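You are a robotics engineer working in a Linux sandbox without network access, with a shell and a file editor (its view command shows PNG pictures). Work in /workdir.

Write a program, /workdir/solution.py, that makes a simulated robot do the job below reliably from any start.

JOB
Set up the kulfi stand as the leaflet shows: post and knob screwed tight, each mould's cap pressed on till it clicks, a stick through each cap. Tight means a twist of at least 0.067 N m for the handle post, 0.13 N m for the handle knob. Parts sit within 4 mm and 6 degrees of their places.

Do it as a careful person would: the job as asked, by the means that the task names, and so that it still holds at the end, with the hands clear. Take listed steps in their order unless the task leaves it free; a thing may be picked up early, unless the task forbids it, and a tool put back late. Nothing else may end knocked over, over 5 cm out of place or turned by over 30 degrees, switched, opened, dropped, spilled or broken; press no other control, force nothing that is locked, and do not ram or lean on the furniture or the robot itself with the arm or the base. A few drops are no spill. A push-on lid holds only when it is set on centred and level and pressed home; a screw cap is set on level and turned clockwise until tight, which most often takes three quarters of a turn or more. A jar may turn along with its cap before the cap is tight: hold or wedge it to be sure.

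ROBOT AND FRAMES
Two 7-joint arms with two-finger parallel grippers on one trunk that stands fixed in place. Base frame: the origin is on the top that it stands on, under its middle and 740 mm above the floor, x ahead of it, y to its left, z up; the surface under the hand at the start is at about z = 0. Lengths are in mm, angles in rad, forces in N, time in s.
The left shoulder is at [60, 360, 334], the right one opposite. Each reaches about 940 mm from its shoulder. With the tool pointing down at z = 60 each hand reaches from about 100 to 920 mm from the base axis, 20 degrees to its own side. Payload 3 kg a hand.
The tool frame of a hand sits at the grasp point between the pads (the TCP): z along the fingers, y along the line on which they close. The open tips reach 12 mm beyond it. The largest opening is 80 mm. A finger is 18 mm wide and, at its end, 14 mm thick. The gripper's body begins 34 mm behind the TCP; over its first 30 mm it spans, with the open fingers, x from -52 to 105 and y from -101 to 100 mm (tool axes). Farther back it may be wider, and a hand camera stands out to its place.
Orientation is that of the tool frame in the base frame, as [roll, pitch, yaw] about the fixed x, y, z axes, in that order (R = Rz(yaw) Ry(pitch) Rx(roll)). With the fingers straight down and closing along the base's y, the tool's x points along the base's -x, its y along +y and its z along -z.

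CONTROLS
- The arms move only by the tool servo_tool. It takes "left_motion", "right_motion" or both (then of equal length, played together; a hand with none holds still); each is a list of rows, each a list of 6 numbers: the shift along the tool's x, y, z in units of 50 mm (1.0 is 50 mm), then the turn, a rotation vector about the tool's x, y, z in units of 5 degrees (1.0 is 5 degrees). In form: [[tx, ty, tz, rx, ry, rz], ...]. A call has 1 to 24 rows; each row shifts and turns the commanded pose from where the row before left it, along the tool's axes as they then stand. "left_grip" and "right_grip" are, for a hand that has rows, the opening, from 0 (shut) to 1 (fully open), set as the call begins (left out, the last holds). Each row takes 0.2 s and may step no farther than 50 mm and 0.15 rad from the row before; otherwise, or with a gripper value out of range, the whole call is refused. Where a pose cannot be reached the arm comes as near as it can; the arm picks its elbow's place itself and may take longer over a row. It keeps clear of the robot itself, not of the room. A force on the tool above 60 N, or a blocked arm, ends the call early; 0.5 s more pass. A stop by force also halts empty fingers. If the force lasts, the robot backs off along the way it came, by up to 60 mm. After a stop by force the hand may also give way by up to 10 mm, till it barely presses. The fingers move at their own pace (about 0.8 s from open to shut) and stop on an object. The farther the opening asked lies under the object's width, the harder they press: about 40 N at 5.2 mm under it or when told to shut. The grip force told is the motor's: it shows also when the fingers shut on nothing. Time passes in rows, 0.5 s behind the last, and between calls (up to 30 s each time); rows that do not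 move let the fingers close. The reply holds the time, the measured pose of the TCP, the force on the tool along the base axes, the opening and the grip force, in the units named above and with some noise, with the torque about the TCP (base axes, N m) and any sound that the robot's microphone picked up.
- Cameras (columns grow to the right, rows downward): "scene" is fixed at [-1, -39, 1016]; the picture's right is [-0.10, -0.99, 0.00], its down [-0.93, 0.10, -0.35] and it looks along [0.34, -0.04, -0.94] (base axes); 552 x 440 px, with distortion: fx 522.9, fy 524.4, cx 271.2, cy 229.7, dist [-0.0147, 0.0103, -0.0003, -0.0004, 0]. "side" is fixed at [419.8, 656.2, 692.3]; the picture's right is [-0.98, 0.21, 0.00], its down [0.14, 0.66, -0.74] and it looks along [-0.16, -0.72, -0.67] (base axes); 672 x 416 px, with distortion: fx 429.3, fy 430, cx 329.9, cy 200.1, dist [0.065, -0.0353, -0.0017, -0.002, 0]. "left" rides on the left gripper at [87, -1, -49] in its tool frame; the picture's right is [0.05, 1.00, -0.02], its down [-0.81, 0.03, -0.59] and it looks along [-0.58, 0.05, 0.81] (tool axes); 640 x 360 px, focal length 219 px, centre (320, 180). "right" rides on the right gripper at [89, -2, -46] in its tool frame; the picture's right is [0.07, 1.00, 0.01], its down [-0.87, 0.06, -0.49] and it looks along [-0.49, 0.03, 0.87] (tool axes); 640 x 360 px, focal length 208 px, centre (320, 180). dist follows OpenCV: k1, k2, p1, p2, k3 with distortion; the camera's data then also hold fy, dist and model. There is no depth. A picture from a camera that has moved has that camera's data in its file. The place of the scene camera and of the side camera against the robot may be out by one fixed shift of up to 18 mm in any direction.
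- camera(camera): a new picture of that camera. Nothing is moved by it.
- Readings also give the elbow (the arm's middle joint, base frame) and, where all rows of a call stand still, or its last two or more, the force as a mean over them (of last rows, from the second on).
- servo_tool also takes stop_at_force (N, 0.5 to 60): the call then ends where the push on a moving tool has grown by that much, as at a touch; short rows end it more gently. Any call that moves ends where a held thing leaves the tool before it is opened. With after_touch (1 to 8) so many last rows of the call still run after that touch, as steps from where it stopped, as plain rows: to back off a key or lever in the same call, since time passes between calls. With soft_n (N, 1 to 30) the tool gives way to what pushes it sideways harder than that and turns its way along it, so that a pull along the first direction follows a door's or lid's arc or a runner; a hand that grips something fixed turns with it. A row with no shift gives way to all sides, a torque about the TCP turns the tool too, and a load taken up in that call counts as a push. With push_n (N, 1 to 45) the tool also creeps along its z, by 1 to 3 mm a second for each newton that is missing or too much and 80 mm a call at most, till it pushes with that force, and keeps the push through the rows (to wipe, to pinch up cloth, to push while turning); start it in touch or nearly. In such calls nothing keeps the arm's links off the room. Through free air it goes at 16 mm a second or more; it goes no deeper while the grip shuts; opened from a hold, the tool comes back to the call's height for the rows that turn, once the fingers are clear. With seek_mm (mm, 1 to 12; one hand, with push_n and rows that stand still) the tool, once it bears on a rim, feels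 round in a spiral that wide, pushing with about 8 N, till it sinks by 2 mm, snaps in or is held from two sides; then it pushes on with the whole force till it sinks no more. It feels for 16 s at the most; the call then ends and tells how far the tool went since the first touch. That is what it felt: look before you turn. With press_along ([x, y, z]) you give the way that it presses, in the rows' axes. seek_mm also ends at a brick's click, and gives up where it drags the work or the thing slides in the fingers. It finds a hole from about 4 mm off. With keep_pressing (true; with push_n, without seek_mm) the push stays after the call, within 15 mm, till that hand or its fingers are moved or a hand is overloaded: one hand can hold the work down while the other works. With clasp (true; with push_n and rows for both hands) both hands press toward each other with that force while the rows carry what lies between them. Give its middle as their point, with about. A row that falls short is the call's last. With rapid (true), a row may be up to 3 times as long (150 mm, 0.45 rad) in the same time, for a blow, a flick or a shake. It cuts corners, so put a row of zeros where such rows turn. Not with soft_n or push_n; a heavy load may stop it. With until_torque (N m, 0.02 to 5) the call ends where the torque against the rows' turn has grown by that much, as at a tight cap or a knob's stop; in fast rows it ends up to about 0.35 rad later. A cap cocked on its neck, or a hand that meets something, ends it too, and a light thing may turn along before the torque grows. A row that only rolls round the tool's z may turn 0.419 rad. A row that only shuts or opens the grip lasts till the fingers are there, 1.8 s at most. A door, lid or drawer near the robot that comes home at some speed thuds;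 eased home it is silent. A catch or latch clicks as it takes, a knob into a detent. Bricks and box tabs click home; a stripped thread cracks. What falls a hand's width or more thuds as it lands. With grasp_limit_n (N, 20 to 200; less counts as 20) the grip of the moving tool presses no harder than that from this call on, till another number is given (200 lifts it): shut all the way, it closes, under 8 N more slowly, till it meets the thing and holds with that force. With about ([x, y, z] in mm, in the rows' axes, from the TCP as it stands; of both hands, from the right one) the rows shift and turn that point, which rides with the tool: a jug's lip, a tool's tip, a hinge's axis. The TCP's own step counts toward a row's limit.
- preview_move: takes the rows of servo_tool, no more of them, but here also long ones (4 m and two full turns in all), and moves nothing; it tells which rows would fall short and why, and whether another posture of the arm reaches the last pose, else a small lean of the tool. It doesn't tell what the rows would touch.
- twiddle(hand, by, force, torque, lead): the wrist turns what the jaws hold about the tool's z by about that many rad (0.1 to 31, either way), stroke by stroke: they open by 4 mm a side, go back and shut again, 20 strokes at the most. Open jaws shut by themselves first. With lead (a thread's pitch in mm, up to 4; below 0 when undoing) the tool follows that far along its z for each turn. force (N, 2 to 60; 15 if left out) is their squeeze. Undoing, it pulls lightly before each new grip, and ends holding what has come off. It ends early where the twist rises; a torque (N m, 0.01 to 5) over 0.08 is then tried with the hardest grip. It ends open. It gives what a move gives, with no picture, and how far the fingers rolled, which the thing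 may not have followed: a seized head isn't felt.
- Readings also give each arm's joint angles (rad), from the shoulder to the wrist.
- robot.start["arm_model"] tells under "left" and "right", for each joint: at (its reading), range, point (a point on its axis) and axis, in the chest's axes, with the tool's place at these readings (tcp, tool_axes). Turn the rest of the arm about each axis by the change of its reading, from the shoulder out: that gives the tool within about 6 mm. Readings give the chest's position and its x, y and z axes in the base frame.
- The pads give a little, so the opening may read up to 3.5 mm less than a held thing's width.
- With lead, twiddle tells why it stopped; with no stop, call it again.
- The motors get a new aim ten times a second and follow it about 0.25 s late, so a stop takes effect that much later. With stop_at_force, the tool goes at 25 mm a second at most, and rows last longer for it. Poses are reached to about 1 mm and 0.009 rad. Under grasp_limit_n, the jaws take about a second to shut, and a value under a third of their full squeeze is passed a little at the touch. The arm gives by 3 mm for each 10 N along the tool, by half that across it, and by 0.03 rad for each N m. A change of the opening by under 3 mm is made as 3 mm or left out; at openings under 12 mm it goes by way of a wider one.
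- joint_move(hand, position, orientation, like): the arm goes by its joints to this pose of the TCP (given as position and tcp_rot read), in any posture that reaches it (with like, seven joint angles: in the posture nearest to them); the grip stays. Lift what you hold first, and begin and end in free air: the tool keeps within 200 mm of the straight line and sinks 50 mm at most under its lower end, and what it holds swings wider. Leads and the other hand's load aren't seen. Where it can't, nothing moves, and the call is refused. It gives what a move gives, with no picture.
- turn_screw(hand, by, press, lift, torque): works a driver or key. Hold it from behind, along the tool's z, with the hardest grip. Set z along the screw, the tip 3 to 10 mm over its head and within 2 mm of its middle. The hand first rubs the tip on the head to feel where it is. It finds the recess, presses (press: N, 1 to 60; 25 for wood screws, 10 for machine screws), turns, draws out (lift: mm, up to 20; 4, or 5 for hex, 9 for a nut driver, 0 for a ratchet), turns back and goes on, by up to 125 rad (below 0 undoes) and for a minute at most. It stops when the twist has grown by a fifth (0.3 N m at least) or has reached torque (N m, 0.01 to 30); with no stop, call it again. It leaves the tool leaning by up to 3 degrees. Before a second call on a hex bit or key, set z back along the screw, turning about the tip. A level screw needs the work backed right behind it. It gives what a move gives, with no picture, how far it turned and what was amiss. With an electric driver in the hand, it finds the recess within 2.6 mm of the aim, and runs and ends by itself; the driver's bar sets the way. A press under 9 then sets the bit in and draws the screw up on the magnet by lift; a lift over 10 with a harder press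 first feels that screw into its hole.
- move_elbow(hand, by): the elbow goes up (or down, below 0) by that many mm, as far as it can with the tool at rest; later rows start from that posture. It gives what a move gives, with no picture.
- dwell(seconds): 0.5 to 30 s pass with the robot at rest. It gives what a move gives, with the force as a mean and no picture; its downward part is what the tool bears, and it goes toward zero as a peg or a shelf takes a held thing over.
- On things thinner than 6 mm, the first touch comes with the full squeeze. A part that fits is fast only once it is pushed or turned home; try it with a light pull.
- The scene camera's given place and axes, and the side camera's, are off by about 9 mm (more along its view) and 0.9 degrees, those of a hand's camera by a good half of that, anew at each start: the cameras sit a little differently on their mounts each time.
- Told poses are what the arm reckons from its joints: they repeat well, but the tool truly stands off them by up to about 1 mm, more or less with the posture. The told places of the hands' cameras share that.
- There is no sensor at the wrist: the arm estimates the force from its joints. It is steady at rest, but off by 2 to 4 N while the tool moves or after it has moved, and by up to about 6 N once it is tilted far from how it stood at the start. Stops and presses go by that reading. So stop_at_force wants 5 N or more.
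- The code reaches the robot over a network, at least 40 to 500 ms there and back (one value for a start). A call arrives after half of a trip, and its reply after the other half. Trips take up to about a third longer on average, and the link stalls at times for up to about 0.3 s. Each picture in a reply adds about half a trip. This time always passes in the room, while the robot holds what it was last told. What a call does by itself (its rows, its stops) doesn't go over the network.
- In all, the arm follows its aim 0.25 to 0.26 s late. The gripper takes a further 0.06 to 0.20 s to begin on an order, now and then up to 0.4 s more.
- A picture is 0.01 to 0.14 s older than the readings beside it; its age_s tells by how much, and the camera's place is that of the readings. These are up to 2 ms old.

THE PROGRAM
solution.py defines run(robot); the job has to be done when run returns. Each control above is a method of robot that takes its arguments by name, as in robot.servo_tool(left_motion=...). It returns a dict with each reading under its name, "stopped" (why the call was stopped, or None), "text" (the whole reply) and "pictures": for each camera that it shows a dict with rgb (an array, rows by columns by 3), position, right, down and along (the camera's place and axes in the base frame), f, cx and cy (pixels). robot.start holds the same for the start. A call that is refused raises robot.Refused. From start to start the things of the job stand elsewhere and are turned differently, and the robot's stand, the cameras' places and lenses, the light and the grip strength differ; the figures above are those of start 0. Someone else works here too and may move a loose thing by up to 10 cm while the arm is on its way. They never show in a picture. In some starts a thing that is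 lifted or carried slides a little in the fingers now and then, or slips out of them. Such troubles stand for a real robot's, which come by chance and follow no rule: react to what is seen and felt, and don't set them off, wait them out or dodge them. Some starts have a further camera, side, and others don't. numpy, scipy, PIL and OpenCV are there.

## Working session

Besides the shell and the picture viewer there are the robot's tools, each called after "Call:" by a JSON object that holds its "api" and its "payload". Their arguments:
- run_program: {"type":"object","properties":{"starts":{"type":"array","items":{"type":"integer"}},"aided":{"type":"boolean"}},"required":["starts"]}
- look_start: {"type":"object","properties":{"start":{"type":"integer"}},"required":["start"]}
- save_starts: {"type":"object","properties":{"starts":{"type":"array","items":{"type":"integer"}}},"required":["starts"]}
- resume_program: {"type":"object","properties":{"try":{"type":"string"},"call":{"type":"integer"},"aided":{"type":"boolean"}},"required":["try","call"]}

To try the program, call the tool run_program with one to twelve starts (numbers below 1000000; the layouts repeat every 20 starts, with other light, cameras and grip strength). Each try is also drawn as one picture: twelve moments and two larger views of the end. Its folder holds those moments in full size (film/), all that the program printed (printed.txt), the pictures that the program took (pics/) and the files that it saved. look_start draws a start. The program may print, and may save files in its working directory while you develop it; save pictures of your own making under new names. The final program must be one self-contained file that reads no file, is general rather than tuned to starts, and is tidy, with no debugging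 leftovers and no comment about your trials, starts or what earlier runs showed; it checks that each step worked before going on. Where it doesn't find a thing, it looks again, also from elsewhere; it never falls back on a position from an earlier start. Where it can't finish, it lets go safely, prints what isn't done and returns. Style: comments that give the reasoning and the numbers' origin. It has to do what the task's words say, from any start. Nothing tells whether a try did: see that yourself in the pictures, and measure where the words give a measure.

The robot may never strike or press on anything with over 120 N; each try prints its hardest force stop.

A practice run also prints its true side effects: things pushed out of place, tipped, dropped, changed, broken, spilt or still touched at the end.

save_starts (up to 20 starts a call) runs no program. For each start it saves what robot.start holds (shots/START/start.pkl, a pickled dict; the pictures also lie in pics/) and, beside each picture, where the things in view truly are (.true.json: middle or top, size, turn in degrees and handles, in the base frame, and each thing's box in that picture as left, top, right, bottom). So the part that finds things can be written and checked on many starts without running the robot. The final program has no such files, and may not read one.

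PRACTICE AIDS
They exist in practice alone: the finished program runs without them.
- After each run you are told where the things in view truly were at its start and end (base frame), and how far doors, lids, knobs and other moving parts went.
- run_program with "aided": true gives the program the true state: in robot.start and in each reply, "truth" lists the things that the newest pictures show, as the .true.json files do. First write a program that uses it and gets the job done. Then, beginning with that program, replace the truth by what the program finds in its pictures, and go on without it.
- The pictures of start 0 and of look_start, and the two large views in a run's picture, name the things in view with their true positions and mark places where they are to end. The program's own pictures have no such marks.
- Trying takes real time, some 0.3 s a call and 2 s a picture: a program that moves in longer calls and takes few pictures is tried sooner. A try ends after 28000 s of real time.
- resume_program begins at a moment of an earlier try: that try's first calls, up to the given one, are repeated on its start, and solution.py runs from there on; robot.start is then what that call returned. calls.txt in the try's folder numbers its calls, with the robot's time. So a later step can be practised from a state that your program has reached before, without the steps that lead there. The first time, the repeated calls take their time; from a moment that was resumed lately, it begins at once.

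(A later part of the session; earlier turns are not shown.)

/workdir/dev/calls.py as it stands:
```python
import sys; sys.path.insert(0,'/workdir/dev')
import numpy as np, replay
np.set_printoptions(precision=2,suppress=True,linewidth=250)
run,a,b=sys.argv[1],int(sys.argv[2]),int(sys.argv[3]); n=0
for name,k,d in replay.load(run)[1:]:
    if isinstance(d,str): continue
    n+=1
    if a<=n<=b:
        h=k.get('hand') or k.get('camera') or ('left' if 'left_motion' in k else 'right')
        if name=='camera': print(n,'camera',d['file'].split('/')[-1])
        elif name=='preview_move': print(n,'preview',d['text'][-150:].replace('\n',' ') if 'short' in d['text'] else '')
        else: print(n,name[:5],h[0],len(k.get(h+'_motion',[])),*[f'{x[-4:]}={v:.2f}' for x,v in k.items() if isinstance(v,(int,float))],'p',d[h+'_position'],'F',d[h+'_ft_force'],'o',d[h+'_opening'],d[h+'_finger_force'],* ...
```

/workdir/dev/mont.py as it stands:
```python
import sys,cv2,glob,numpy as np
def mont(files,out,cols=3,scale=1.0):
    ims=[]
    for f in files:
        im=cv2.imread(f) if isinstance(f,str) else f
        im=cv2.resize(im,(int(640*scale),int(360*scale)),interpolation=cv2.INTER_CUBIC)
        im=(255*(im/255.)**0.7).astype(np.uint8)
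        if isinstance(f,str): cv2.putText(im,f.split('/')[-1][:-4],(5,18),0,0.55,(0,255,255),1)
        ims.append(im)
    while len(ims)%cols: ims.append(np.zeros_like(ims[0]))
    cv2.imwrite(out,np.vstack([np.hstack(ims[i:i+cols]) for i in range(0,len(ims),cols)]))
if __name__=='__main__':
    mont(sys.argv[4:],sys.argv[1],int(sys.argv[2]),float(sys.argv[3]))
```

```bash
cd /workdir && cat dev/ev; echo ----; cat runs/050_start1012/printed.txt | head -40; echo ----; dev/ev 050_start1012 985 80; ls runs/050_start1012/pics | tail -50
```

```text
#!/bin/bash
# ev RUN from n [pattern]
awk -v a=$2 '{ if (match($0,/^\[[0-9]+/)) n=substr($0,2,RLENGTH-1)+0; if (n>=a) print }' /workdir/runs/$1/log.txt | grep -E "${4:-DROP|note_fallen.*= .|TROUBLE|choose_grasp|seize.*=|confirm|lower|FAILED|set_upright.*=}" | sed -E 's/\(V(,V)*\) //; s/ +/ /g; s/\[ /[/g; s/ \]/]/g; s/ [0-9]+s\]/]/; s/([0-9]{2,}\.[0-9])[0-9]/\1/g; s/(seize [a-z]+) .* = /\1 /' | cut -c1-170 | uniq -f1 | head -$3
----
Setback: stopped in row 8 (right hand): the held thing left the tool; the commanded pose is now the measured one
----
[986] < confirm stick right 2 = 0.73 off [0.32 -0.97 -1.93] True
[998] < choose_grasp right False stick[528.6 -393.8 3.96] = [528.6 -393.8 123.9 -0.13 0.3] 
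[1005] < seize right [528.8 -394.2 124.9 -0.13 0.3] open 6.5 upright 0.30
[1010] !! TROUBLE stopped in row 8 (right hand): the held thing left the tool; the commanded pose is now the measured one in bring/travel/_checked_play/play
[1022] < note_fallen stick [447.4 -208.8 0.] 200 = [435.4 -168.5 8.14] ax [-0.42 0.91 0.] l 0.64 F 
[1032] < note_fallen stick [435.4 -168.5 8.14] 60 = [432.9 -163.5 6.87] ax [-0.42 0.91 -0.02] l 0.67 F 
[1042] < note_fallen stick [432.9 -163.5 6.87] 60 = [433.5 -164.4 7.04] ax [-0.42 0.91 -0.01] l 0.66 F 
[1044] < choose_grasp right False stick[462.4 -227.0 7.5] = [457.1 -215.4 19.2 2. 0.1] 
[1053] < seize right [456.6 -215. 17.3 2. 0.1] open 4.7 upright 1.66
[1075] < lower stick True = 0.5
[1084] < confirm stick right 1 = 0.58 off [0.34 0.44 -1.97] True
[1096] < choose_grasp right False stick[526.5 -319. 3.96] = [526.5 -319. 123.9 0.13 0.3] 
[1103] < seize right [527.1 -319.1 124.3 0.13 0.3] open 6.5 upright 0.30
[1117] < lower stick False = -1.0
[1127] < confirm stick right 5 = 0.65 off [0.87 -0.03 -2.29] True
[1139] < choose_grasp right False stick[543.0 -471.2 3.96] = [543.0 -471.2 123.9 -0.26 0.3] 
[1148] < seize right [542.5 -471.6 124.4 -0.26 0.3] open 6.5 upright 0.30
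[1163] < lower stick False = -2.7
[1172] < confirm stick right 0 = 0.67 off [1.79 -2.21 0.] True
[1184] < choose_grasp right False stick[510.7 -235.5 3.96] = [510.7 -235.5 131.2 0.26 0.45] 
[1192] < seize right [510.7 -235.4 131.3 0.26 0.45] open 6.5 upright 0.45
[1207] < lower stick True = -1.2
[1216] < confirm stick right 3 = 0.83 off [-0.1 0.45 -2.64] True
855_right.json
855_right.png
860_right.json
860_right.png
866_right.json
866_right.png
878_right.json
878_right.png
880_right.json
880_right.png
893_right.json
893_right.png
896_right.json
896_right.png
899_right.json
899_right.png
905_right.json
905_right.png
908_right.json
908_right.png
913_right.json
913_right.png
925_right.json
925_right.png
927_right.json
927_right.png
941_right.json
941_right.png
944_right.json
944_right.png
947_right.json
947_right.png
951_right.json
951_right.png
956_right.json
956_right.png
961_right.json
961_right.png
973_right.json
973_right.png
975_right.json
975_right.png
987_right.json
987_right.png
990_right.json
990_right.png
993_right.json
993_right.png
996_right.json
996_right.png
```

```bash
cd /workdir && python3 dev/calls.py 050_start1012 1050 1125 q | cut -c1-220
```

```text
1050 servo r 24 orce=7.00 p [457.0, -214.7, 17.2] F [-2.2, 0.9, 1.5] o 31.7 0.3 q [ 0.37  0.4  -0.07  2.58 -0.45  0.16 -1.25]  
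1051 servo r 2 orce=7.00 p [456.9, -214.7, 17.3] F [-0.7, 1.5, -0.8] o 31.7 0.1 q [ 0.37  0.4  -0.07  2.58 -0.45  0.16 -1.25] STOP 
1052 servo r 3 orce=7.00 p [456.6, -215.0, 17.2] F [-0.7, 2.2, -0.9] o 31.7 0.4 q [ 0.37  0.4  -0.07  2.58 -0.45  0.16 -1.25] STOP 
1053 servo r 1 grip=0.00 p [456.6, -215.0, 17.3] F [-1.1, 2.4, -0.5] o 4.7 47.8 q [ 0.38  0.4  -0.07  2.58 -0.45  0.16 -1.24]  
1054 servo r 4 p [456.9, -215.6, 61.6] F [1.1, -0.5, -1.3] o 4.7 48.0 q [ 0.33  0.25 -0.    2.62 -0.39  0.28 -1.3 ]  
1055 servo r 9 p [455.8, -216.2, 318.3] F [1.8, 1.3, -2.0] o 4.7 47.7 q [ 0.31 -0.37  0.07  2.5  -0.09  1.   -1.58]  
1056 preview 
1057 servo r 13 p [348.1, -15.5, 317.1] F [-0.7, 0.1, 1.8] o 4.7 47.7 q [ 0.39  0.08  0.5   1.98 -0.03  1.65  0.02]  
1058 camera 1119_right.png
1059 joint r 0 p [348.0, -15.4, 317.3] F [-0.8, -0.6, 1.8] o 4.7 47.7 q [ 0.6   0.07  0.28  1.98 -0.02  1.65  0.01]  
1060 joint r 0 p [348.2, -15.5, 317.3] F [-0.3, -0.8, 1.7] o 4.7 47.8 q [ 0.79  0.07  0.08  1.98 -0.01  1.65  0.  ]  
1061 preview 
1062 servo r 7 p [394.9, -120.7, 317.8] F [-1.9, 2.0, 0.4] o 4.7 48.4 q [ 0.77 -0.21 -0.14  2.3  -0.03  1.35  0.02]  
1063 camera 1124_right.png
1064 preview 
1065 preview 
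1066 servo r 15 p [351.1, -32.6, 293.5] F [0.1, -1.0, 4.1] o 4.7 48.0 q [ 0.88  0.79  0.    1.34 -0.08  2.67 -0.07]  
1067 camera 1128_right.png
1068 servo r 2 p [351.0, -33.7, 269.4] F [0.4, -2.7, 2.4] o 4.7 47.8 q [ 0.88  0.82 -0.    1.35 -0.08  2.62 -0.06]  
1069 camera 1130_right.png
1070 servo r 2 p [351.7, -32.9, 264.3] F [0.6, -0.7, 2.7] o 4.7 47.9 q [ 0.87  0.83  0.    1.35 -0.08  2.62 -0.07]  
1071 servo r 2 p [351.7, -32.9, 264.4] F [0.6, -0.7, 2.6] o 4.7 48.0 q [ 0.87  0.83  0.    1.35 -0.08  2.62 -0.07]  
1072 servo r 2 p [350.2, -33.2, 264.4] F [1.0, -0.7, 1.9] o 4.7 48.0 q [ 0.88  0.83  0.01  1.35 -0.09  2.62 -0.07]  
1073 servo r 24 orce=7.00 p [351.5, -32.6, 188.1] F [-2.6, -0.1, 2.2] o 4.7 48.3 q [ 0.89  0.97 -0.02  1.31 -0.07  2.52 -0.07]  
1074 servo r 12 orce=7.00 p [351.0, -33.1, 134.4] F [0.3, -3.7, 3.7] o 4.7 48.1 q [ 0.89  1.08 -0.02  1.26 -0.06  2.46 -0.06] STOP 
1075 servo r 1 orce=7.00 p [351.3, -33.4, 134.4] F [-0.6, -3.3, 3.3] o 4.7 47.7 q [ 0.88  1.08 -0.02  1.26 -0.06  2.46 -0.06] STOP 
1076 servo r 1 grip=0.17 p [350.9, -33.2, 134.3] F [-0.9, -3.4, 2.2] o 13.7 0.0 q [ 0.88  1.08 -0.02  1.26 -0.06  2.46 -0.06]  
1077 servo r 4 p [350.5, -33.8, 179.2] F [0.8, -0.1, 3.0] o 13.7 0.1 q [ 0.88  0.98 -0.02  1.32 -0.06  2.5  -0.05]  
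1078 servo r 4 p [350.5, -33.2, 238.3] F [-0.2, -1.4, 1.3] o 13.7 0.1 q [ 0.88  0.87 -0.01  1.35 -0.07  2.58 -0.06]  
1079 preview 
1080 servo r 12 grip=1.00 p [349.4, -15.1, 239.5] F [-0.2, 1.0, 1.7] o 79.9 0.1 q [ 0.86  0.15  0.01  2.08 -0.    1.46  0.  ]  
1081 camera 1142_right.png
1082 preview 
1083 servo r 7 grip=1.00 p [395.0, -121.4, 218.1] F [-0.6, 0.8, -0.6] o 79.9 0.1 q [ 0.72 -0.07 -0.1   2.43 -0.01  1.09  0.01]  
1084 camera 1145_right.png
1085 preview 
1086 servo r 13 grip=1.00 p [507.5, -306.7, 243.8] F [0.1, 1.6, 0.5] o 79.9 0.2 q [ 0.39 -0.17 -0.28  2.51 -0.06  0.79  0.71]  
1087 camera 1148_right.png
1088 joint r 0 p [507.5, -306.3, 244.1] F [-0.1, 2.1, 1.6] o 79.9 0.0 q [ 0.13 -0.17 -0.01  2.51  0.    0.79  0.67]  
1089 preview 
1090 servo r 13 grip=1.00 p [530.2, -353.4, 243.2] F [0.5, 1.9, -0.8] o 79.9 0.0 q [ 0.16 -0.11 -0.14  2.44 -0.02  0.8  -0.65]  
1091 camera 1152_right.png
1092 preview 
1093 servo r 15 grip=1.00 p [609.4, -343.6, 203.3] F [-2.0, 0.5, -0.5] o 79.9 0.0 q [ 0.07  0.42 -0.17  1.81  0.38  1.41  0.45]  
1094 camera 1155_right.png
1095 preview 
1096 preview 
1097 joint r 0 p [609.2, -344.0, 203.3] F [-1.3, -0.5, 0.9] o 79.9 0.0 q [-0.07  0.41 -0.02  1.81  0.32  1.39  0.49]  
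1098 preview 
1099 servo r 10 grip=0.23 p [526.8, -318.4, 164.3] F [-1.4, 1.2, 0.4] o 18.7 0.0 q [ 0.03  0.18  0.06  2.27 -0.02  0.99 -0.02]  
1100 camera 1161_right.png
1101 servo r 2 p [526.5, -319.4, 163.0] F [-0.9, 1.6, 0.3] o 18.7 0.1 q [ 0.03  0.18  0.06  2.27 -0.02  0.99 -0.02]  
1102 servo r 8 orce=7.00 p [527.1, -319.1, 124.3] F [0.0, 0.9, 0.9] o 18.7 0.1 q [ 0.03  0.26  0.06  2.29 -0.04  0.89 -0.01]  
1103 servo r 1 grip=0.00 p [527.1, -319.1, 124.3] F [0.0, 0.9, 1.0] o 6.5 48.3 q [ 0.03  0.26  0.06  2.29 -0.04  0.89 -0.01]  
1104 servo r 3 p [527.1, -319.3, 152.6] F [-0.4, 1.6, -0.9] o 6.5 48.2 q [ 0.03  0.2   0.06  2.28 -0.03  0.96 -0.02]  
1105 servo r 7 p [526.3, -319.3, 312.7] F [-0.6, 0.4, -0.4] o 6.5 48.0 q [ 0.03 -0.04  0.06  2.13 -0.01  1.35 -0.04]  
1106 preview 
1107 preview 
1108 servo r 10 p [389.2, -145.5, 288.6] F [-2.1, -0.1, 2.3] o 6.5 47.9 q [ 0.26 -0.25  0.29  2.41  0.11  1.27  0.08]  
1109 joint r 0 p [389.0, -145.4, 288.4] F [-2.0, 0.3, 2.2] o 6.5 48.2 q [ 0.54 -0.24  0.02  2.41  0.05  1.27  0.14]  
1110 camera 1172_right.png
1111 servo r 2 p [389.0, -146.1, 265.6] F [0.0, 1.4, -1.7] o 6.5 48.0 q [ 0.53 -0.21  0.02  2.44  0.05  1.2   0.13]  
1112 camera 1174_right.png
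1113 servo r 2 p [389.2, -145.8, 259.7] F [-1.4, 0.4, -0.1] o 6.5 48.4 q [ 0.53 -0.21  0.02  2.46  0.05  1.18  0.14]  
1114 servo r 2 p [389.3, -145.8, 259.6] F [-0.6, 0.7, -0.2] o 6.5 47.5 q [ 0.53 -0.2   0.02  2.45  0.05  1.19  0.13]  
1115 servo r 24 orce=7.00 p [389.0, -145.4, 224.5] F [-0.8, -0.2, 0.0] o 6.5 47.9 q [ 0.53 -0.14  0.03  2.49  0.06  1.09  0.13] STOP 
1116 servo r 21 orce=7.00 p [389.6, -145.3, 128.4] F [-1.7, 1.2, 0.7] o 6.5 48.1 q [0.53 0.07 0.04 2.54 0.06 0.82 0.12] STOP 
1117 servo r 1 orce=7.00 p [389.2, -145.4, 128.3] F [-2.0, 0.0, 5.1] o 6.5 47.9 q [0.53 0.07 0.04 2.55 0.07 0.81 0.11]  
1118 servo r 1 grip=0.17 p [389.3, -145.4, 128.4] F [-2.4, 0.5, 0.2] o 14.4 0.1 q [0.53 0.07 0.04 2.55 0.07 0.81 0.11]  
1119 servo r 4 p [388.2, -146.4, 171.3] F [-3.1, 0.7, -1.5] o 14.4 0.0 q [ 0.52 -0.04  0.04  2.54  0.06  0.92  0.13]  
1120 servo r 3 p [388.6, -146.3, 195.3] F [-1.1, 0.7, 0.8] o 14.4 0.0 q [ 0.52 -0.09  0.04  2.53  0.06  0.99  0.13]  
1121 preview 
1122 servo r 8 grip=1.00 p [350.0, -14.3, 203.9] F [0.3, 1.3, 2.0] o 79.9 0.1 q [ 0.68  0.21  0.2   2.11 -0.03  1.38  0.03]  
1123 camera 1185_right.png
1124 joint r 0 p [350.0, -14.5, 204.1] F [-1.0, 1.5, 1.6] o 79.9 0.1 q [ 0.83  0.21  0.04  2.11 -0.    1.38  0.  ]  
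1125 preview 
```

```bash
cd /workdir && P=runs/050_start1012/pics; ls $P | grep png | sort -n | tail -45 | tr '\n' ' '; python3 dev/mont.py v/a.png 3 1.0 $P/1119_right.png $P/1124_right.png $P/1142_right.png $P/1145_right.png $P/1172_right.png $P/1174_right.png $P/1185_right.png; python3 dev/calls.py 050_start1012 1125 1175 q | cut -c1-220
```

```text
1045_right.png 1048_right.png 1052_right.png 1055_right.png 1062_right.png 1076_right.png 1079_right.png 1082_right.png 1085_right.png 1089_right.png 1092_right.png 1095_right.png 1099_right.png 1102_right.png 1107_right.png 1119_right.png 1124_right.png 1128_right.png 1130_right.png 1142_right.png 1145_right.png 1148_right.png 1152_right.png 1155_right.png 1161_right.png 1172_right.png 1174_right.png 1185_right.png 1189_right.png 1192_right.png 1196_right.png 1199_right.png 1205_right.png 1218_right.png 1220_right.png 1231_right.png 1235_right.png 1238_right.png 1241_right.png 1245_right.png 1250_right.png 1262_right.png 1264_right.png 1276_right.png 1279_right.png 1125 preview 
1126 servo r 7 grip=1.00 p [395.5, -120.7, 219.0] F [-1.6, 1.3, -0.8] o 79.9 0.1 q [ 0.69 -0.07 -0.07  2.43 -0.01  1.09  0.  ]  
1127 camera 1189_right.png
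1128 preview 
1129 servo r 13 grip=1.00 p [537.2, -425.2, 242.9] F [1.3, 2.7, 1.5] o 79.9 0.0 q [ 0.28 -0.08 -0.41  2.41 -0.04  0.81  0.04]  
1130 camera 1192_right.png
1131 joint r 0 p [537.3, -425.1, 242.9] F [1.5, 2.8, 1.6] o 79.9 0.2 q [-0.12 -0.07 -0.02  2.41 -0.    0.81  0.  ]  
1132 preview 
1133 servo r 7 grip=1.00 p [559.9, -530.4, 242.1] F [1.4, 1.8, -0.5] o 79.9 0.0 q [-0.21  0.05 -0.12  2.25  0.01  0.84 -0.69]  
1134 camera 1196_right.png
1135 preview 
1136 servo r 15 grip=1.00 p [615.5, -505.1, 204.6] F [0.2, -0.1, -0.5] o 79.9 0.0 q [-0.22  0.48 -0.16  1.71  0.39  1.44  0.47]  
1137 camera 1199_right.png
1138 preview 
1139 preview 
1140 joint r 0 p [615.4, -505.2, 204.5] F [0.4, -0.9, -0.3] o 79.9 0.0 q [-0.33  0.48 -0.04  1.71  0.33  1.42  0.5 ]  
1141 preview 
1142 servo r 10 grip=0.23 p [542.4, -470.9, 163.5] F [-1.4, 0.7, 0.0] o 18.4 0.1 q [-0.24  0.24  0.01  2.18  0.01  1.02  0.03]  
1143 camera 1205_right.png
1144 servo r 2 p [543.4, -471.4, 163.6] F [-2.3, 1.3, -1.1] o 18.4 0.0 q [-0.24  0.25  0.01  2.17  0.01  1.02  0.02]  
1145 servo r 2 p [543.3, -471.7, 164.1] F [-1.5, 1.3, -1.6] o 18.4 0.0 q [-0.24  0.25  0.01  2.17  0.01  1.03  0.03]  
1146 servo r 2 p [543.3, -471.6, 164.1] F [-1.6, 0.7, -1.3] o 18.4 0.2 q [-0.24  0.25  0.01  2.17  0.01  1.03  0.02]  
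1147 servo r 8 orce=7.00 p [542.4, -471.6, 124.3] F [-1.1, 0.3, 0.3] o 18.4 0.1 q [-0.24  0.32  0.01  2.19  0.    0.93  0.04]  
1148 servo r 1 grip=0.00 p [542.5, -471.6, 124.4] F [-1.0, 0.3, 0.5] o 6.5 48.5 q [-0.24  0.32  0.01  2.19  0.    0.93  0.04]  
1149 servo r 3 p [542.6, -471.5, 152.4] F [-1.4, 1.4, -0.7] o 6.5 47.8 q [-0.24  0.26  0.01  2.18  0.01  0.99  0.02]  
1150 servo r 7 p [542.5, -471.4, 312.5] F [0.7, 2.0, -1.3] o 6.5 47.8 q [-0.23  0.04  0.    2.03  0.01  1.37  0.04]  
1151 preview 
1152 preview 
1153 servo r 16 p [396.5, -80.6, 289.8] F [-0.4, 1.2, 0.6] o 6.5 47.7 q [ 0.23 -0.12  0.44  2.26  0.06  1.28 -0.02]  
1154 joint r 0 p [396.5, -80.5, 289.9] F [-0.7, 0.8, 0.6] o 6.5 47.7 q [ 0.36 -0.11  0.33  2.26  0.05  1.28 -0.01]  
1155 joint r 0 p [396.4, -80.4, 289.8] F [0.2, 0.4, 0.3] o 6.5 48.2 q [ 0.63 -0.11  0.05  2.26  0.02  1.28  0.02]  
1156 camera 1218_right.png
1157 servo r 2 p [397.9, -80.5, 265.4] F [-1.3, 1.2, -0.7] o 6.5 47.5 q [ 0.63 -0.08  0.06  2.29  0.01  1.22  0.03]  
1158 camera 1220_right.png
1159 servo r 2 p [396.3, -80.9, 259.8] F [-0.3, 0.8, -0.3] o 6.5 47.5 q [ 0.63 -0.07  0.06  2.31  0.01  1.2   0.03]  
1160 servo r 2 p [397.8, -80.4, 260.2] F [-1.9, 1.7, -0.5] o 6.5 48.3 q [ 0.63 -0.07  0.06  2.3   0.02  1.21  0.02]  
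1161 servo r 2 p [397.5, -80.4, 258.9] F [-1.4, 1.2, 0.2] o 6.5 47.6 q [ 0.63 -0.07  0.06  2.3   0.01  1.2   0.03]  
1162 servo r 24 orce=7.00 p [396.8, -80.8, 179.6] F [-1.2, 1.4, 1.7] o 6.5 48.3 q [0.62 0.07 0.07 2.38 0.   0.99 0.03]  
1163 servo r 11 orce=7.00 p [397.1, -81.2, 126.7] F [-0.5, 0.7, 0.4] o 6.5 47.8 q [ 0.62  0.18  0.07  2.4  -0.01  0.86  0.04]  
1164 servo r 1 grip=0.17 p [397.1, -81.2, 126.7] F [-0.4, 0.8, 0.4] o 14.4 0.1 q [ 0.62  0.18  0.07  2.4  -0.01  0.86  0.04]  
1165 servo r 3 p [396.7, -81.6, 172.1] F [-0.7, -0.2, -0.5] o 14.4 0.0 q [0.61 0.08 0.07 2.38 0.   0.97 0.03]  
1166 servo r 3 p [397.1, -81.1, 194.9] F [-1.8, 1.6, -0.2] o 14.4 0.0 q [0.61 0.04 0.07 2.37 0.01 1.04 0.02]  
1167 preview 
1168 servo r 6 grip=1.00 p [349.8, -14.4, 203.8] F [-1.0, 0.7, -1.1] o 79.6 0.1 q [ 0.71  0.21  0.17  2.11 -0.04  1.38  0.04]  
1169 camera 1231_right.png
1170 preview 
1171 servo r 7 grip=1.00 p [394.8, -120.7, 218.8] F [0.0, 2.1, -1.7] o 79.6 0.2 q [ 0.56 -0.08  0.06  2.43  0.01  1.09 -0.01]  
1172 camera 1235_right.png
1173 preview 
1174 servo r 11 grip=1.00 p [501.2, -205.6, 243.0] F [-0.5, 2.2, -1.5] o 79.6 0.0 q [ 0.38 -0.12 -0.04  2.46 -0.01  0.8   0.67]  
1175 camera 1238_right.png
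```

View /workdir/v/a.png

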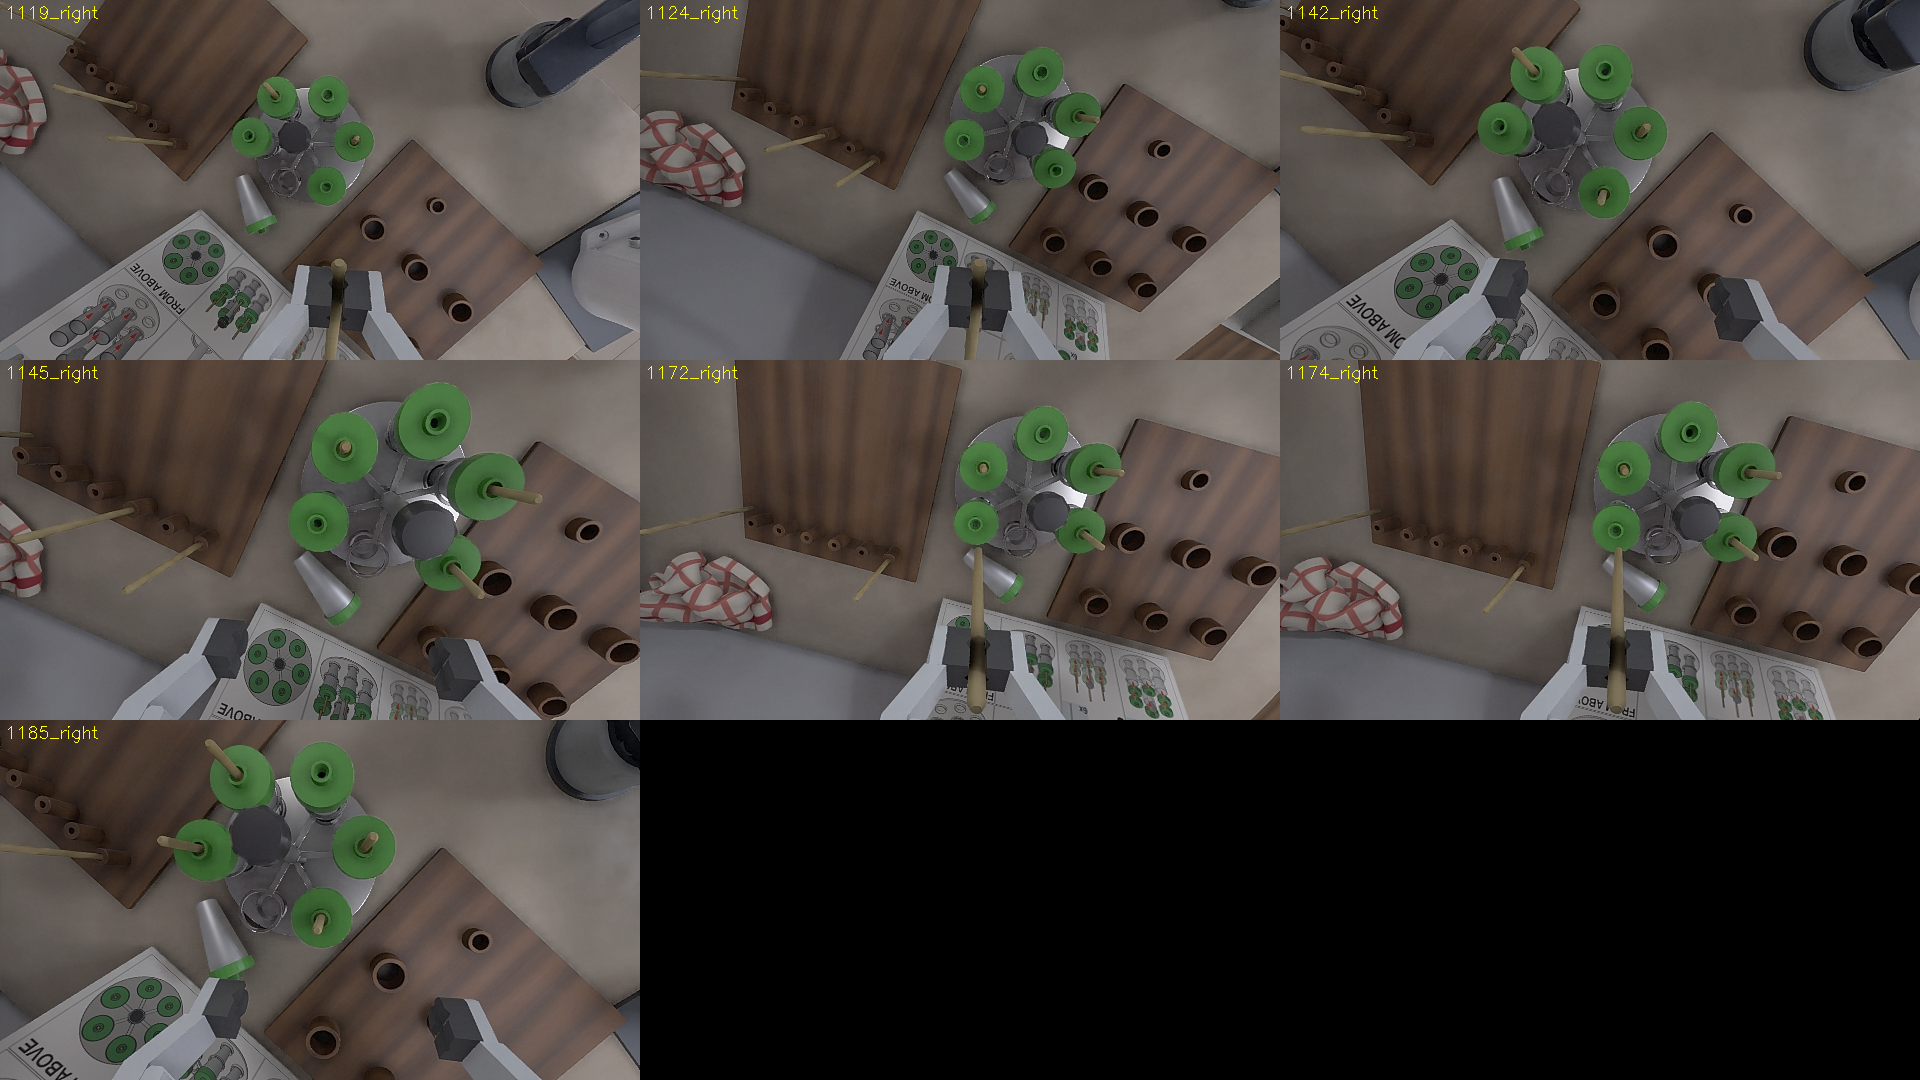

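```bash
cd /workdir && P=runs/050_start1012/pics; ls $P | grep png | sort -n | awk -F_ '$1>640 && $1<1119' | tr '\n' ' '; echo; dev/ev 050_start1012 600 60 'choose_grasp|seize.*=|confirm|TROUB|lower' | awk -F'[][]' '$2+0<1011'
```

```text
642_right.png 645_right.png 649_right.png 652_right.png 655_right.png 659_right.png 664_right.png 672_right.png 677_right.png 684_right.png 686_right.png 699_right.png 704_right.png 707_right.png 710_right.png 714_right.png 721_right.png 733_right.png 735_right.png 746_right.png 749_right.png 752_right.png 758_right.png 762_right.png 768_right.png 782_right.png 784_right.png 797_right.png 800_right.png 804_right.png 807_right.png 811_right.png 817_right.png 827_right.png 829_right.png 844_right.png 848_right.png 852_right.png 855_right.png 860_right.png 866_right.png 878_right.png 880_right.png 893_right.png 896_right.png 899_right.png 905_right.png 908_right.png 913_right.png 925_right.png 927_right.png 941_right.png 944_right.png 947_right.png 951_right.png 956_right.png 961_right.png 973_right.png 975_right.png 987_right.png 990_right.png 993_right.png 996_right.png 1000_right.png 1003_right.png 1008_right.png 1011_right.png 1016_right.png 1028_right.png 1030_right.png 1042_right.png 1045_right.png 1048_right.png 1052_right.png 1055_right.png 1062_right.png 1076_right.png 1079_right.png 1082_right.png 1085_right.png 1089_right.png 1092_right.png 1095_right.png 1099_right.png 1102_right.png 1107_right.png 
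[610] < choose_grasp right False cap[468.2 -456.2 3.13] = [468.4 -456.7 19.2 -0.17 -0.3] 
[616] < seize right [468.6 -457.2 21.1 -0.18 -0.29] open 49.7 upright -0.28
[639] < lower right [328.3 -169.1 102.4 2.49 -0.27] 14 = -0.89
[652] < confirm cap right 4 = 0.91 off [0.47 -0.38 -1.14] True
[664] < choose_grasp right False cap[268.4 -291.9 3.2] = [268.6 -291.8 19.9 -0.7 0.45] 
[672] < seize right [268.5 -291.9 19.5 -0.7 0.45] open 50.0 upright 0.43
[685] < lower right [276.2 -130.0 102.6 2.49 0.47] 14 = -1.88
[696] < confirm cap right 3 = 0.95 off [0. -0.48 -2.33] True
[710] < choose_grasp right False cap[432.1 -555.5 -4.99] = [432.3 -556.1 11.7 -1.18 0.45] 
[719] < seize right [432.4 -556.8 11.5 -1.18 0.45] open 50.0 upright 0.48
[734] < lower right [283.8 -63.1 102.8 1.31 0.5] 14 = -2.16
[746] < confirm cap right 2 = 0.89 off [-0.29 -0.12 -1.93] True
[758] < choose_grasp right False cap[421.1 -360.5 4.02] = [421.2 -361.0 20.1 -0.09 0.3] 
[765] < seize right [420.9 -360.8 19.8 -0.09 0.3] open 49.7 upright 0.32
[780] < lower right [389.1 -144.9 102.3 0.39 0.34] 14 = -1.72
[793] < confirm cap right 5 = 0.91 off [-1.06 -0.04 -1.61] True
[806] < choose_grasp right False cap[334.2 -350.9 3.94] = [334.3 -351.2 20.6 -0.04 0.45] 
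[814] < seize right [334.5 -351.2 20.3 -0.04 0.45] open 49.7 upright 0.46
[829] < lower right [346.4 -40.0 103.0 0.39 0.49] 14 = -0.36
[840] < confirm cap right 1 = 0.83 off [-0.74 -0.3 -1.27] True
[853] < choose_grasp right False cap[225.0 -524.8 -4.93] = [225.3 -524.8 11.7 -0.74 0.45] 
[860] < seize right [224.9 -524.7 11.5 -0.74 0.45] open 50.0 upright 0.47
[875] < lower right [398.0 -79.5 102.7 1.57 0.49] 14 = -0.35
[887] < confirm cap right 0 = 0.98 off [-0.24 -0.31 -1.82] True
[900] < choose_grasp right False stick[534.2 -360.8 3.96] = [534.2 -360.8 123.9 1.05 0.3] 
[908] < seize right [534.6 -360.8 123.7 1.04 0.3] open 6.1 upright 0.30
[923] < lower stick False = -1.0
[942] < confirm stick right 4 = 0.83 off [-0.58 0.55 -4.27] True
[954] < choose_grasp right False stick[518.9 -277.2 3.96] = [518.9 -277.2 123.9 -0.65 0.3] 
[962] < seize right [518.2 -277.8 123.8 -0.65 0.3] open 6.1 upright 0.30
[977] < lower stick False = -0.9
[986] < confirm stick right 2 = 0.73 off [0.32 -0.97 -1.93] True
[998] < choose_grasp right False stick[528.6 -393.8 3.96] = [528.6 -393.8 123.9 -0.13 0.3] 
[1005] < seize right [528.8 -394.2 124.9 -0.13 0.3] open 6.5 upright 0.30
[1010] !! TROUBLE stopped in row 8 (right hand): the held thing left the tool; the commanded pose is now the measured one in bring/travel/_checked_play/play
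```

```bash
cd /workdir && python3 dev/calls.py 050_start1012 868 1015 | grep -v preview | cut -c1-190; P=runs/050_start1012/pics; python3 dev/mont.py v/a.png 3 1.0 $P/941_right.png $P/944_right.png $P/973_right.png $P/987_right.png $P/990_right.png $P/993_right.png $P/996_right.png $P/1000_right.png $P/1028_right.png
```

```text
868 camera 925_right.png
869 servo r 4 p [398.1, -80.3, 125.2] F [0.1, -0.2, 0.8] o 50.0 46.9  
870 camera 927_right.png
871 servo r 2 p [398.0, -80.0, 120.1] F [0.4, -2.0, 1.9] o 50.0 46.6  
872 servo r 2 p [398.0, -78.9, 119.1] F [0.6, -1.1, 2.1] o 50.0 46.7  
873 servo r 2 p [398.0, -79.3, 120.3] F [-0.1, 0.1, 1.1] o 50.0 46.4  
874 servo r 14 orce=7.00 p [398.3, -77.9, 102.2] F [0.0, 0.7, 2.9] o 50.0 46.3 STOP 
875 servo r 7 orce=7.00 p [398.0, -80.1, 102.4] F [1.3, 1.4, 3.9] o 50.0 46.5 STOP 
876 servo r 5 p [398.5, -79.7, 101.3] F [1.3, 1.2, 11.3] o 50.0 46.9  
877 servo r 5 p [398.6, -79.5, 100.5] F [1.1, 0.5, 19.6] o 50.0 46.6  snap
878 servo r 2 p [398.2, -80.3, 100.8] F [2.4, 2.6, 3.3] o 50.0 46.5  
879 servo r 1 grip=0.71 p [397.7, -81.4, 99.9] F [0.7, 1.1, 0.1] o 56.9 0.1  
880 servo r 4 p [397.9, -81.2, 145.2] F [1.5, 0.7, -0.5] o 56.9 0.1  
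881 servo r 4 p [398.4, -81.2, 195.2] F [1.6, 1.7, 0.3] o 56.9 0.1  
883 servo r 9 grip=1.00 p [349.2, -14.1, 204.1] F [-1.1, -0.1, 1.4] o 79.9 0.0  
884 camera 941_right.png
886 servo r 7 grip=1.00 p [394.8, -120.3, 219.1] F [0.5, 1.3, -0.8] o 79.9 0.0  
887 camera 944_right.png
889 servo r 10 grip=1.00 p [529.0, -289.5, 243.9] F [0.9, 0.2, -1.0] o 79.9 0.1  
890 camera 947_right.png
891 joint r 0 p [528.9, -289.3, 243.9] F [1.0, 0.8, -1.2] o 79.9 0.0  
893 servo r 7 grip=1.00 p [544.4, -400.8, 242.7] F [0.2, 1.3, 0.9] o 79.9 0.1  
894 camera 951_right.png
895 joint r 0 p [544.4, -400.7, 242.8] F [0.2, 2.0, 0.8] o 79.9 0.0  
897 servo r 15 grip=1.00 p [615.1, -387.6, 203.8] F [-4.2, 0.5, -0.3] o 79.9 0.1  
898 camera 956_right.png
902 servo r 18 grip=0.23 p [533.5, -360.9, 163.2] F [0.2, 0.5, 0.2] o 18.0 0.0  
903 camera 961_right.png
904 servo r 2 p [535.0, -360.7, 164.5] F [0.5, -0.5, 0.1] o 18.0 0.1  
905 servo r 2 p [534.4, -361.6, 163.3] F [1.2, 0.7, 0.7] o 18.0 0.1  
906 servo r 2 p [534.8, -360.7, 164.3] F [1.3, -0.2, 1.1] o 18.0 0.0  
907 servo r 8 orce=7.00 p [534.6, -360.8, 123.7] F [-1.0, 1.5, 1.1] o 18.0 0.1  
908 servo r 1 grip=0.00 p [534.6, -360.8, 123.7] F [-1.0, 1.4, 1.2] o 6.1 48.2  
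909 servo r 3 p [534.4, -360.4, 152.0] F [0.3, 1.1, -0.2] o 6.1 48.2  
910 servo r 7 p [534.0, -360.5, 311.9] F [-0.4, 0.5, 0.1] o 6.1 48.4  
913 servo r 17 p [328.2, -171.0, 289.1] F [-1.8, -1.1, 0.0] o 6.1 48.4  
914 joint r 0 p [327.7, -171.5, 288.9] F [0.7, 1.2, -0.6] o 6.1 47.6  
915 camera 973_right.png
916 servo r 2 p [329.4, -169.8, 264.9] F [-0.6, -1.2, 0.0] o 6.1 47.6  
917 camera 975_right.png
918 servo r 2 p [329.7, -169.6, 259.4] F [-1.0, -0.3, 1.2] o 6.1 48.1  
919 servo r 2 p [329.2, -170.4, 258.5] F [-1.3, 0.7, 1.3] o 6.1 47.7  
920 servo r 2 p [328.1, -169.8, 259.5] F [-2.3, -0.5, 0.6] o 6.1 47.7  
921 servo r 24 orce=7.00 p [329.5, -170.6, 183.5] F [-2.7, 2.4, 0.2] o 6.1 47.5  
922 servo r 12 orce=7.00 p [329.4, -170.3, 127.8] F [0.0, -0.6, 1.2] o 6.1 48.1 STOP 
923 servo r 1 orce=7.00 p [329.4, -170.0, 127.7] F [-1.3, -0.3, 6.2] o 6.1 48.7  
924 servo r 1 grip=0.17 p [329.5, -170.1, 127.7] F [0.3, -0.8, 0.1] o 14.0 0.1  
925 servo r 3 p [329.0, -170.4, 170.6] F [-2.0, 0.6, -0.9] o 14.0 0.1  
926 servo r 3 p [329.3, -170.4, 195.4] F [0.2, 0.2, -0.1] o 14.0 0.1  
928 servo r 16 grip=1.00 p [348.9, -15.0, 204.4] F [-1.0, -0.3, 0.5] o 79.9 0.1  
929 camera 987_right.png
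931 servo r 7 grip=1.00 p [394.4, -120.7, 218.5] F [0.2, 0.9, 0.6] o 79.9 0.0  
932 camera 990_right.png
934 servo r 6 grip=1.00 p [435.7, -18.8, 204.1] F [-0.5, 1.5, 0.8] o 79.9 0.0  
935 camera 993_right.png
937 servo r 7 grip=1.00 p [303.6, -66.6, 219.4] F [1.0, 0.1, 1.2] o 79.9 0.1  
938 camera 996_right.png
939 joint r 0 p [303.6, -66.5, 219.4] F [0.2, 0.7, 1.4] o 79.9 0.1  
941 servo r 8 grip=1.00 p [440.9, -128.9, 203.5] F [-3.6, 0.8, 0.6] o 79.9 0.1  
942 camera 1000_right.png
944 servo r 12 grip=1.00 p [505.7, -255.7, 244.0] F [-1.6, 0.7, -1.3] o 79.9 0.0  
945 camera 1003_right.png
946 joint r 0 p [505.7, -255.6, 244.1] F [-0.4, 0.6, -0.9] o 79.9 0.0  
948 servo r 13 grip=1.00 p [517.3, -304.0, 243.2] F [-1.0, 1.8, -1.7] o 79.9 0.1  
949 camera 1008_right.png
951 servo r 16 grip=1.00 p [604.0, -297.9, 203.6] F [-0.1, 1.3, 1.1] o 79.9 0.2  
952 camera 1011_right.png
956 servo r 6 grip=0.23 p [518.0, -277.5, 163.8] F [-0.7, 0.1, -1.5] o 18.7 0.1  
957 camera 1016_right.png
958 servo r 2 p [519.0, -278.0, 163.8] F [-1.0, 1.1, -2.3] o 18.7 0.0  
959 servo r 2 p [518.6, -276.8, 164.0] F [-0.8, 0.7, -2.6] o 18.7 0.0  
960 servo r 2 p [519.6, -276.9, 163.9] F [-0.9, 0.8, -1.6] o 18.7 0.0  
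961 servo r 8 orce=7.00 p [518.3, -277.7, 123.8] F [-1.4, 1.5, 0.8] o 18.7 0.0  
962 servo r 1 grip=0.00 p [518.2, -277.8, 123.8] F [-0.6, 1.2, 0.8] o 6.1 48.1  
963 servo r 3 p [517.9, -277.3, 152.5] F [-0.5, 0.1, -1.1] o 6.1 48.3  
964 servo r 6 p [518.5, -277.8, 312.2] F [-1.1, -0.2, 0.7] o 6.1 48.4  
967 servo r 20 p [283.3, -65.1, 287.6] F [-0.6, 0.3, 1.0] o 6.1 47.5  
968 joint r 0 p [283.6, -65.1, 287.8] F [-0.2, 0.3, 1.0] o 6.1 47.7  
969 camera 1028_right.png
970 servo r 2 p [283.1, -65.5, 264.6] F [0.1, 1.7, 1.0] o 6.1 47.9  
971 camera 1030_right.png
972 servo r 2 p [284.4, -65.6, 258.9] F [-0.1, 3.5, -0.3] o 6.1 48.1  
973 servo r 2 p [283.4, -65.1, 258.8] F [-0.1, 3.4, -0.7] o 6.1 47.8  
974 servo r 2 p [284.5, -65.8, 259.2] F [-0.4, 3.8, -1.9] o 6.1 47.9  
975 servo r 24 orce=7.00 p [284.6, -65.6, 184.5] F [1.1, 1.1, 0.9] o 6.1 47.7  
976 servo r 12 orce=7.00 p [283.6, -65.1, 128.0] F [0.6, 1.7, 2.7] o 6.1 47.6 STOP 
977 servo r 1 orce=7.00 p [283.8, -64.7, 127.9] F [0.6, 1.0, 6.8] o 6.1 48.1  
978 servo r 1 grip=0.17 p [283.8, -64.7, 128.0] F [1.0, 0.7, 1.3] o 14.0 0.1  
979 servo r 4 p [283.3, -65.9, 170.3] F [-0.1, 0.9, 0.6] o 14.0 0.0  
980 servo r 3 p [283.6, -65.4, 195.9] F [1.5, 3.8, -0.9] o 14.0 0.0  
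982 servo r 8 grip=1.00 p [349.5, -14.4, 203.7] F [-1.8, -1.1, 0.7] o 79.6 0.1  
983 camera 1042_right.png
985 servo r 7 grip=1.00 p [394.9, -120.6, 219.0] F [-2.4, 0.1, 0.4] o 79.6 0.0  
986 camera 1045_right.png
988 servo r 10 grip=1.00 p [523.1, -330.0, 243.1] F [0.4, 1.9, -0.5] o 79.6 0.0  
989 camera 1048_right.png
990 joint r 0 p [523.2, -330.3, 243.3] F [0.7, 0.6, 0.5] o 79.6 0.1  
992 servo r 7 grip=1.00 p [541.4, -440.2, 242.4] F [0.7, 2.2, -2.2] o 79.6 0.0  
993 camera 1052_right.png
995 servo r 15 grip=1.00 p [606.0, -422.6, 204.0] F [-2.1, 1.3, 0.1] o 79.6 0.0  
996 camera 1055_right.png
999 joint r 0 p [606.0, -422.6, 204.0] F [-1.6, 1.2, -0.3] o 79.6 0.1  
1001 servo r 10 grip=0.23 p [528.6, -393.6, 163.4] F [-2.3, 1.9, -0.4] o 18.4 0.0  
1002 camera 1062_right.png
1003 servo r 2 p [528.6, -393.7, 163.6] F [-2.3, 1.9, -0.3] o 18.4 0.0  
1004 servo r 8 orce=7.00 p [528.7, -394.2, 124.8] F [-2.3, -0.1, 1.1] o 18.4 0.0  
1005 servo r 1 grip=0.00 p [528.8, -394.2, 124.9] F [-2.3, -0.1, 1.3] o 6.5 48.1  
1006 servo r 3 p [528.7, -394.6, 152.9] F [-0.2, -0.1, -1.2] o 6.1 0.1  
1007 servo r 7 p [529.5, -395.2, 312.8] F [-4.2, 1.2, -2.8] o 4.7 48.1  
1010 servo r 12 p [447.4, -208.7, 314.0] F [-1.8, 2.1, -1.2] o 0.0 34.6 STOP thud
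1011 servo r 3 p [447.4, -208.8, 313.9] F [-1.6, 1.2, -0.5] o 0.0 33.9  
1012 servo r 1 grip=0.17 p [447.4, -208.8, 313.9] F [-1.6, 1.2, -0.5] o 14.0 0.0  
1013 joint r 0 p [447.4, -208.9, 313.9] F [-2.2, 1.1, 0.4] o 14.0 0.0  
1015 servo r 7 grip=1.00 p [411.8, -109.4, 219.4] F [1.2, -0.8, -0.6] o 79.9 0.0  
```

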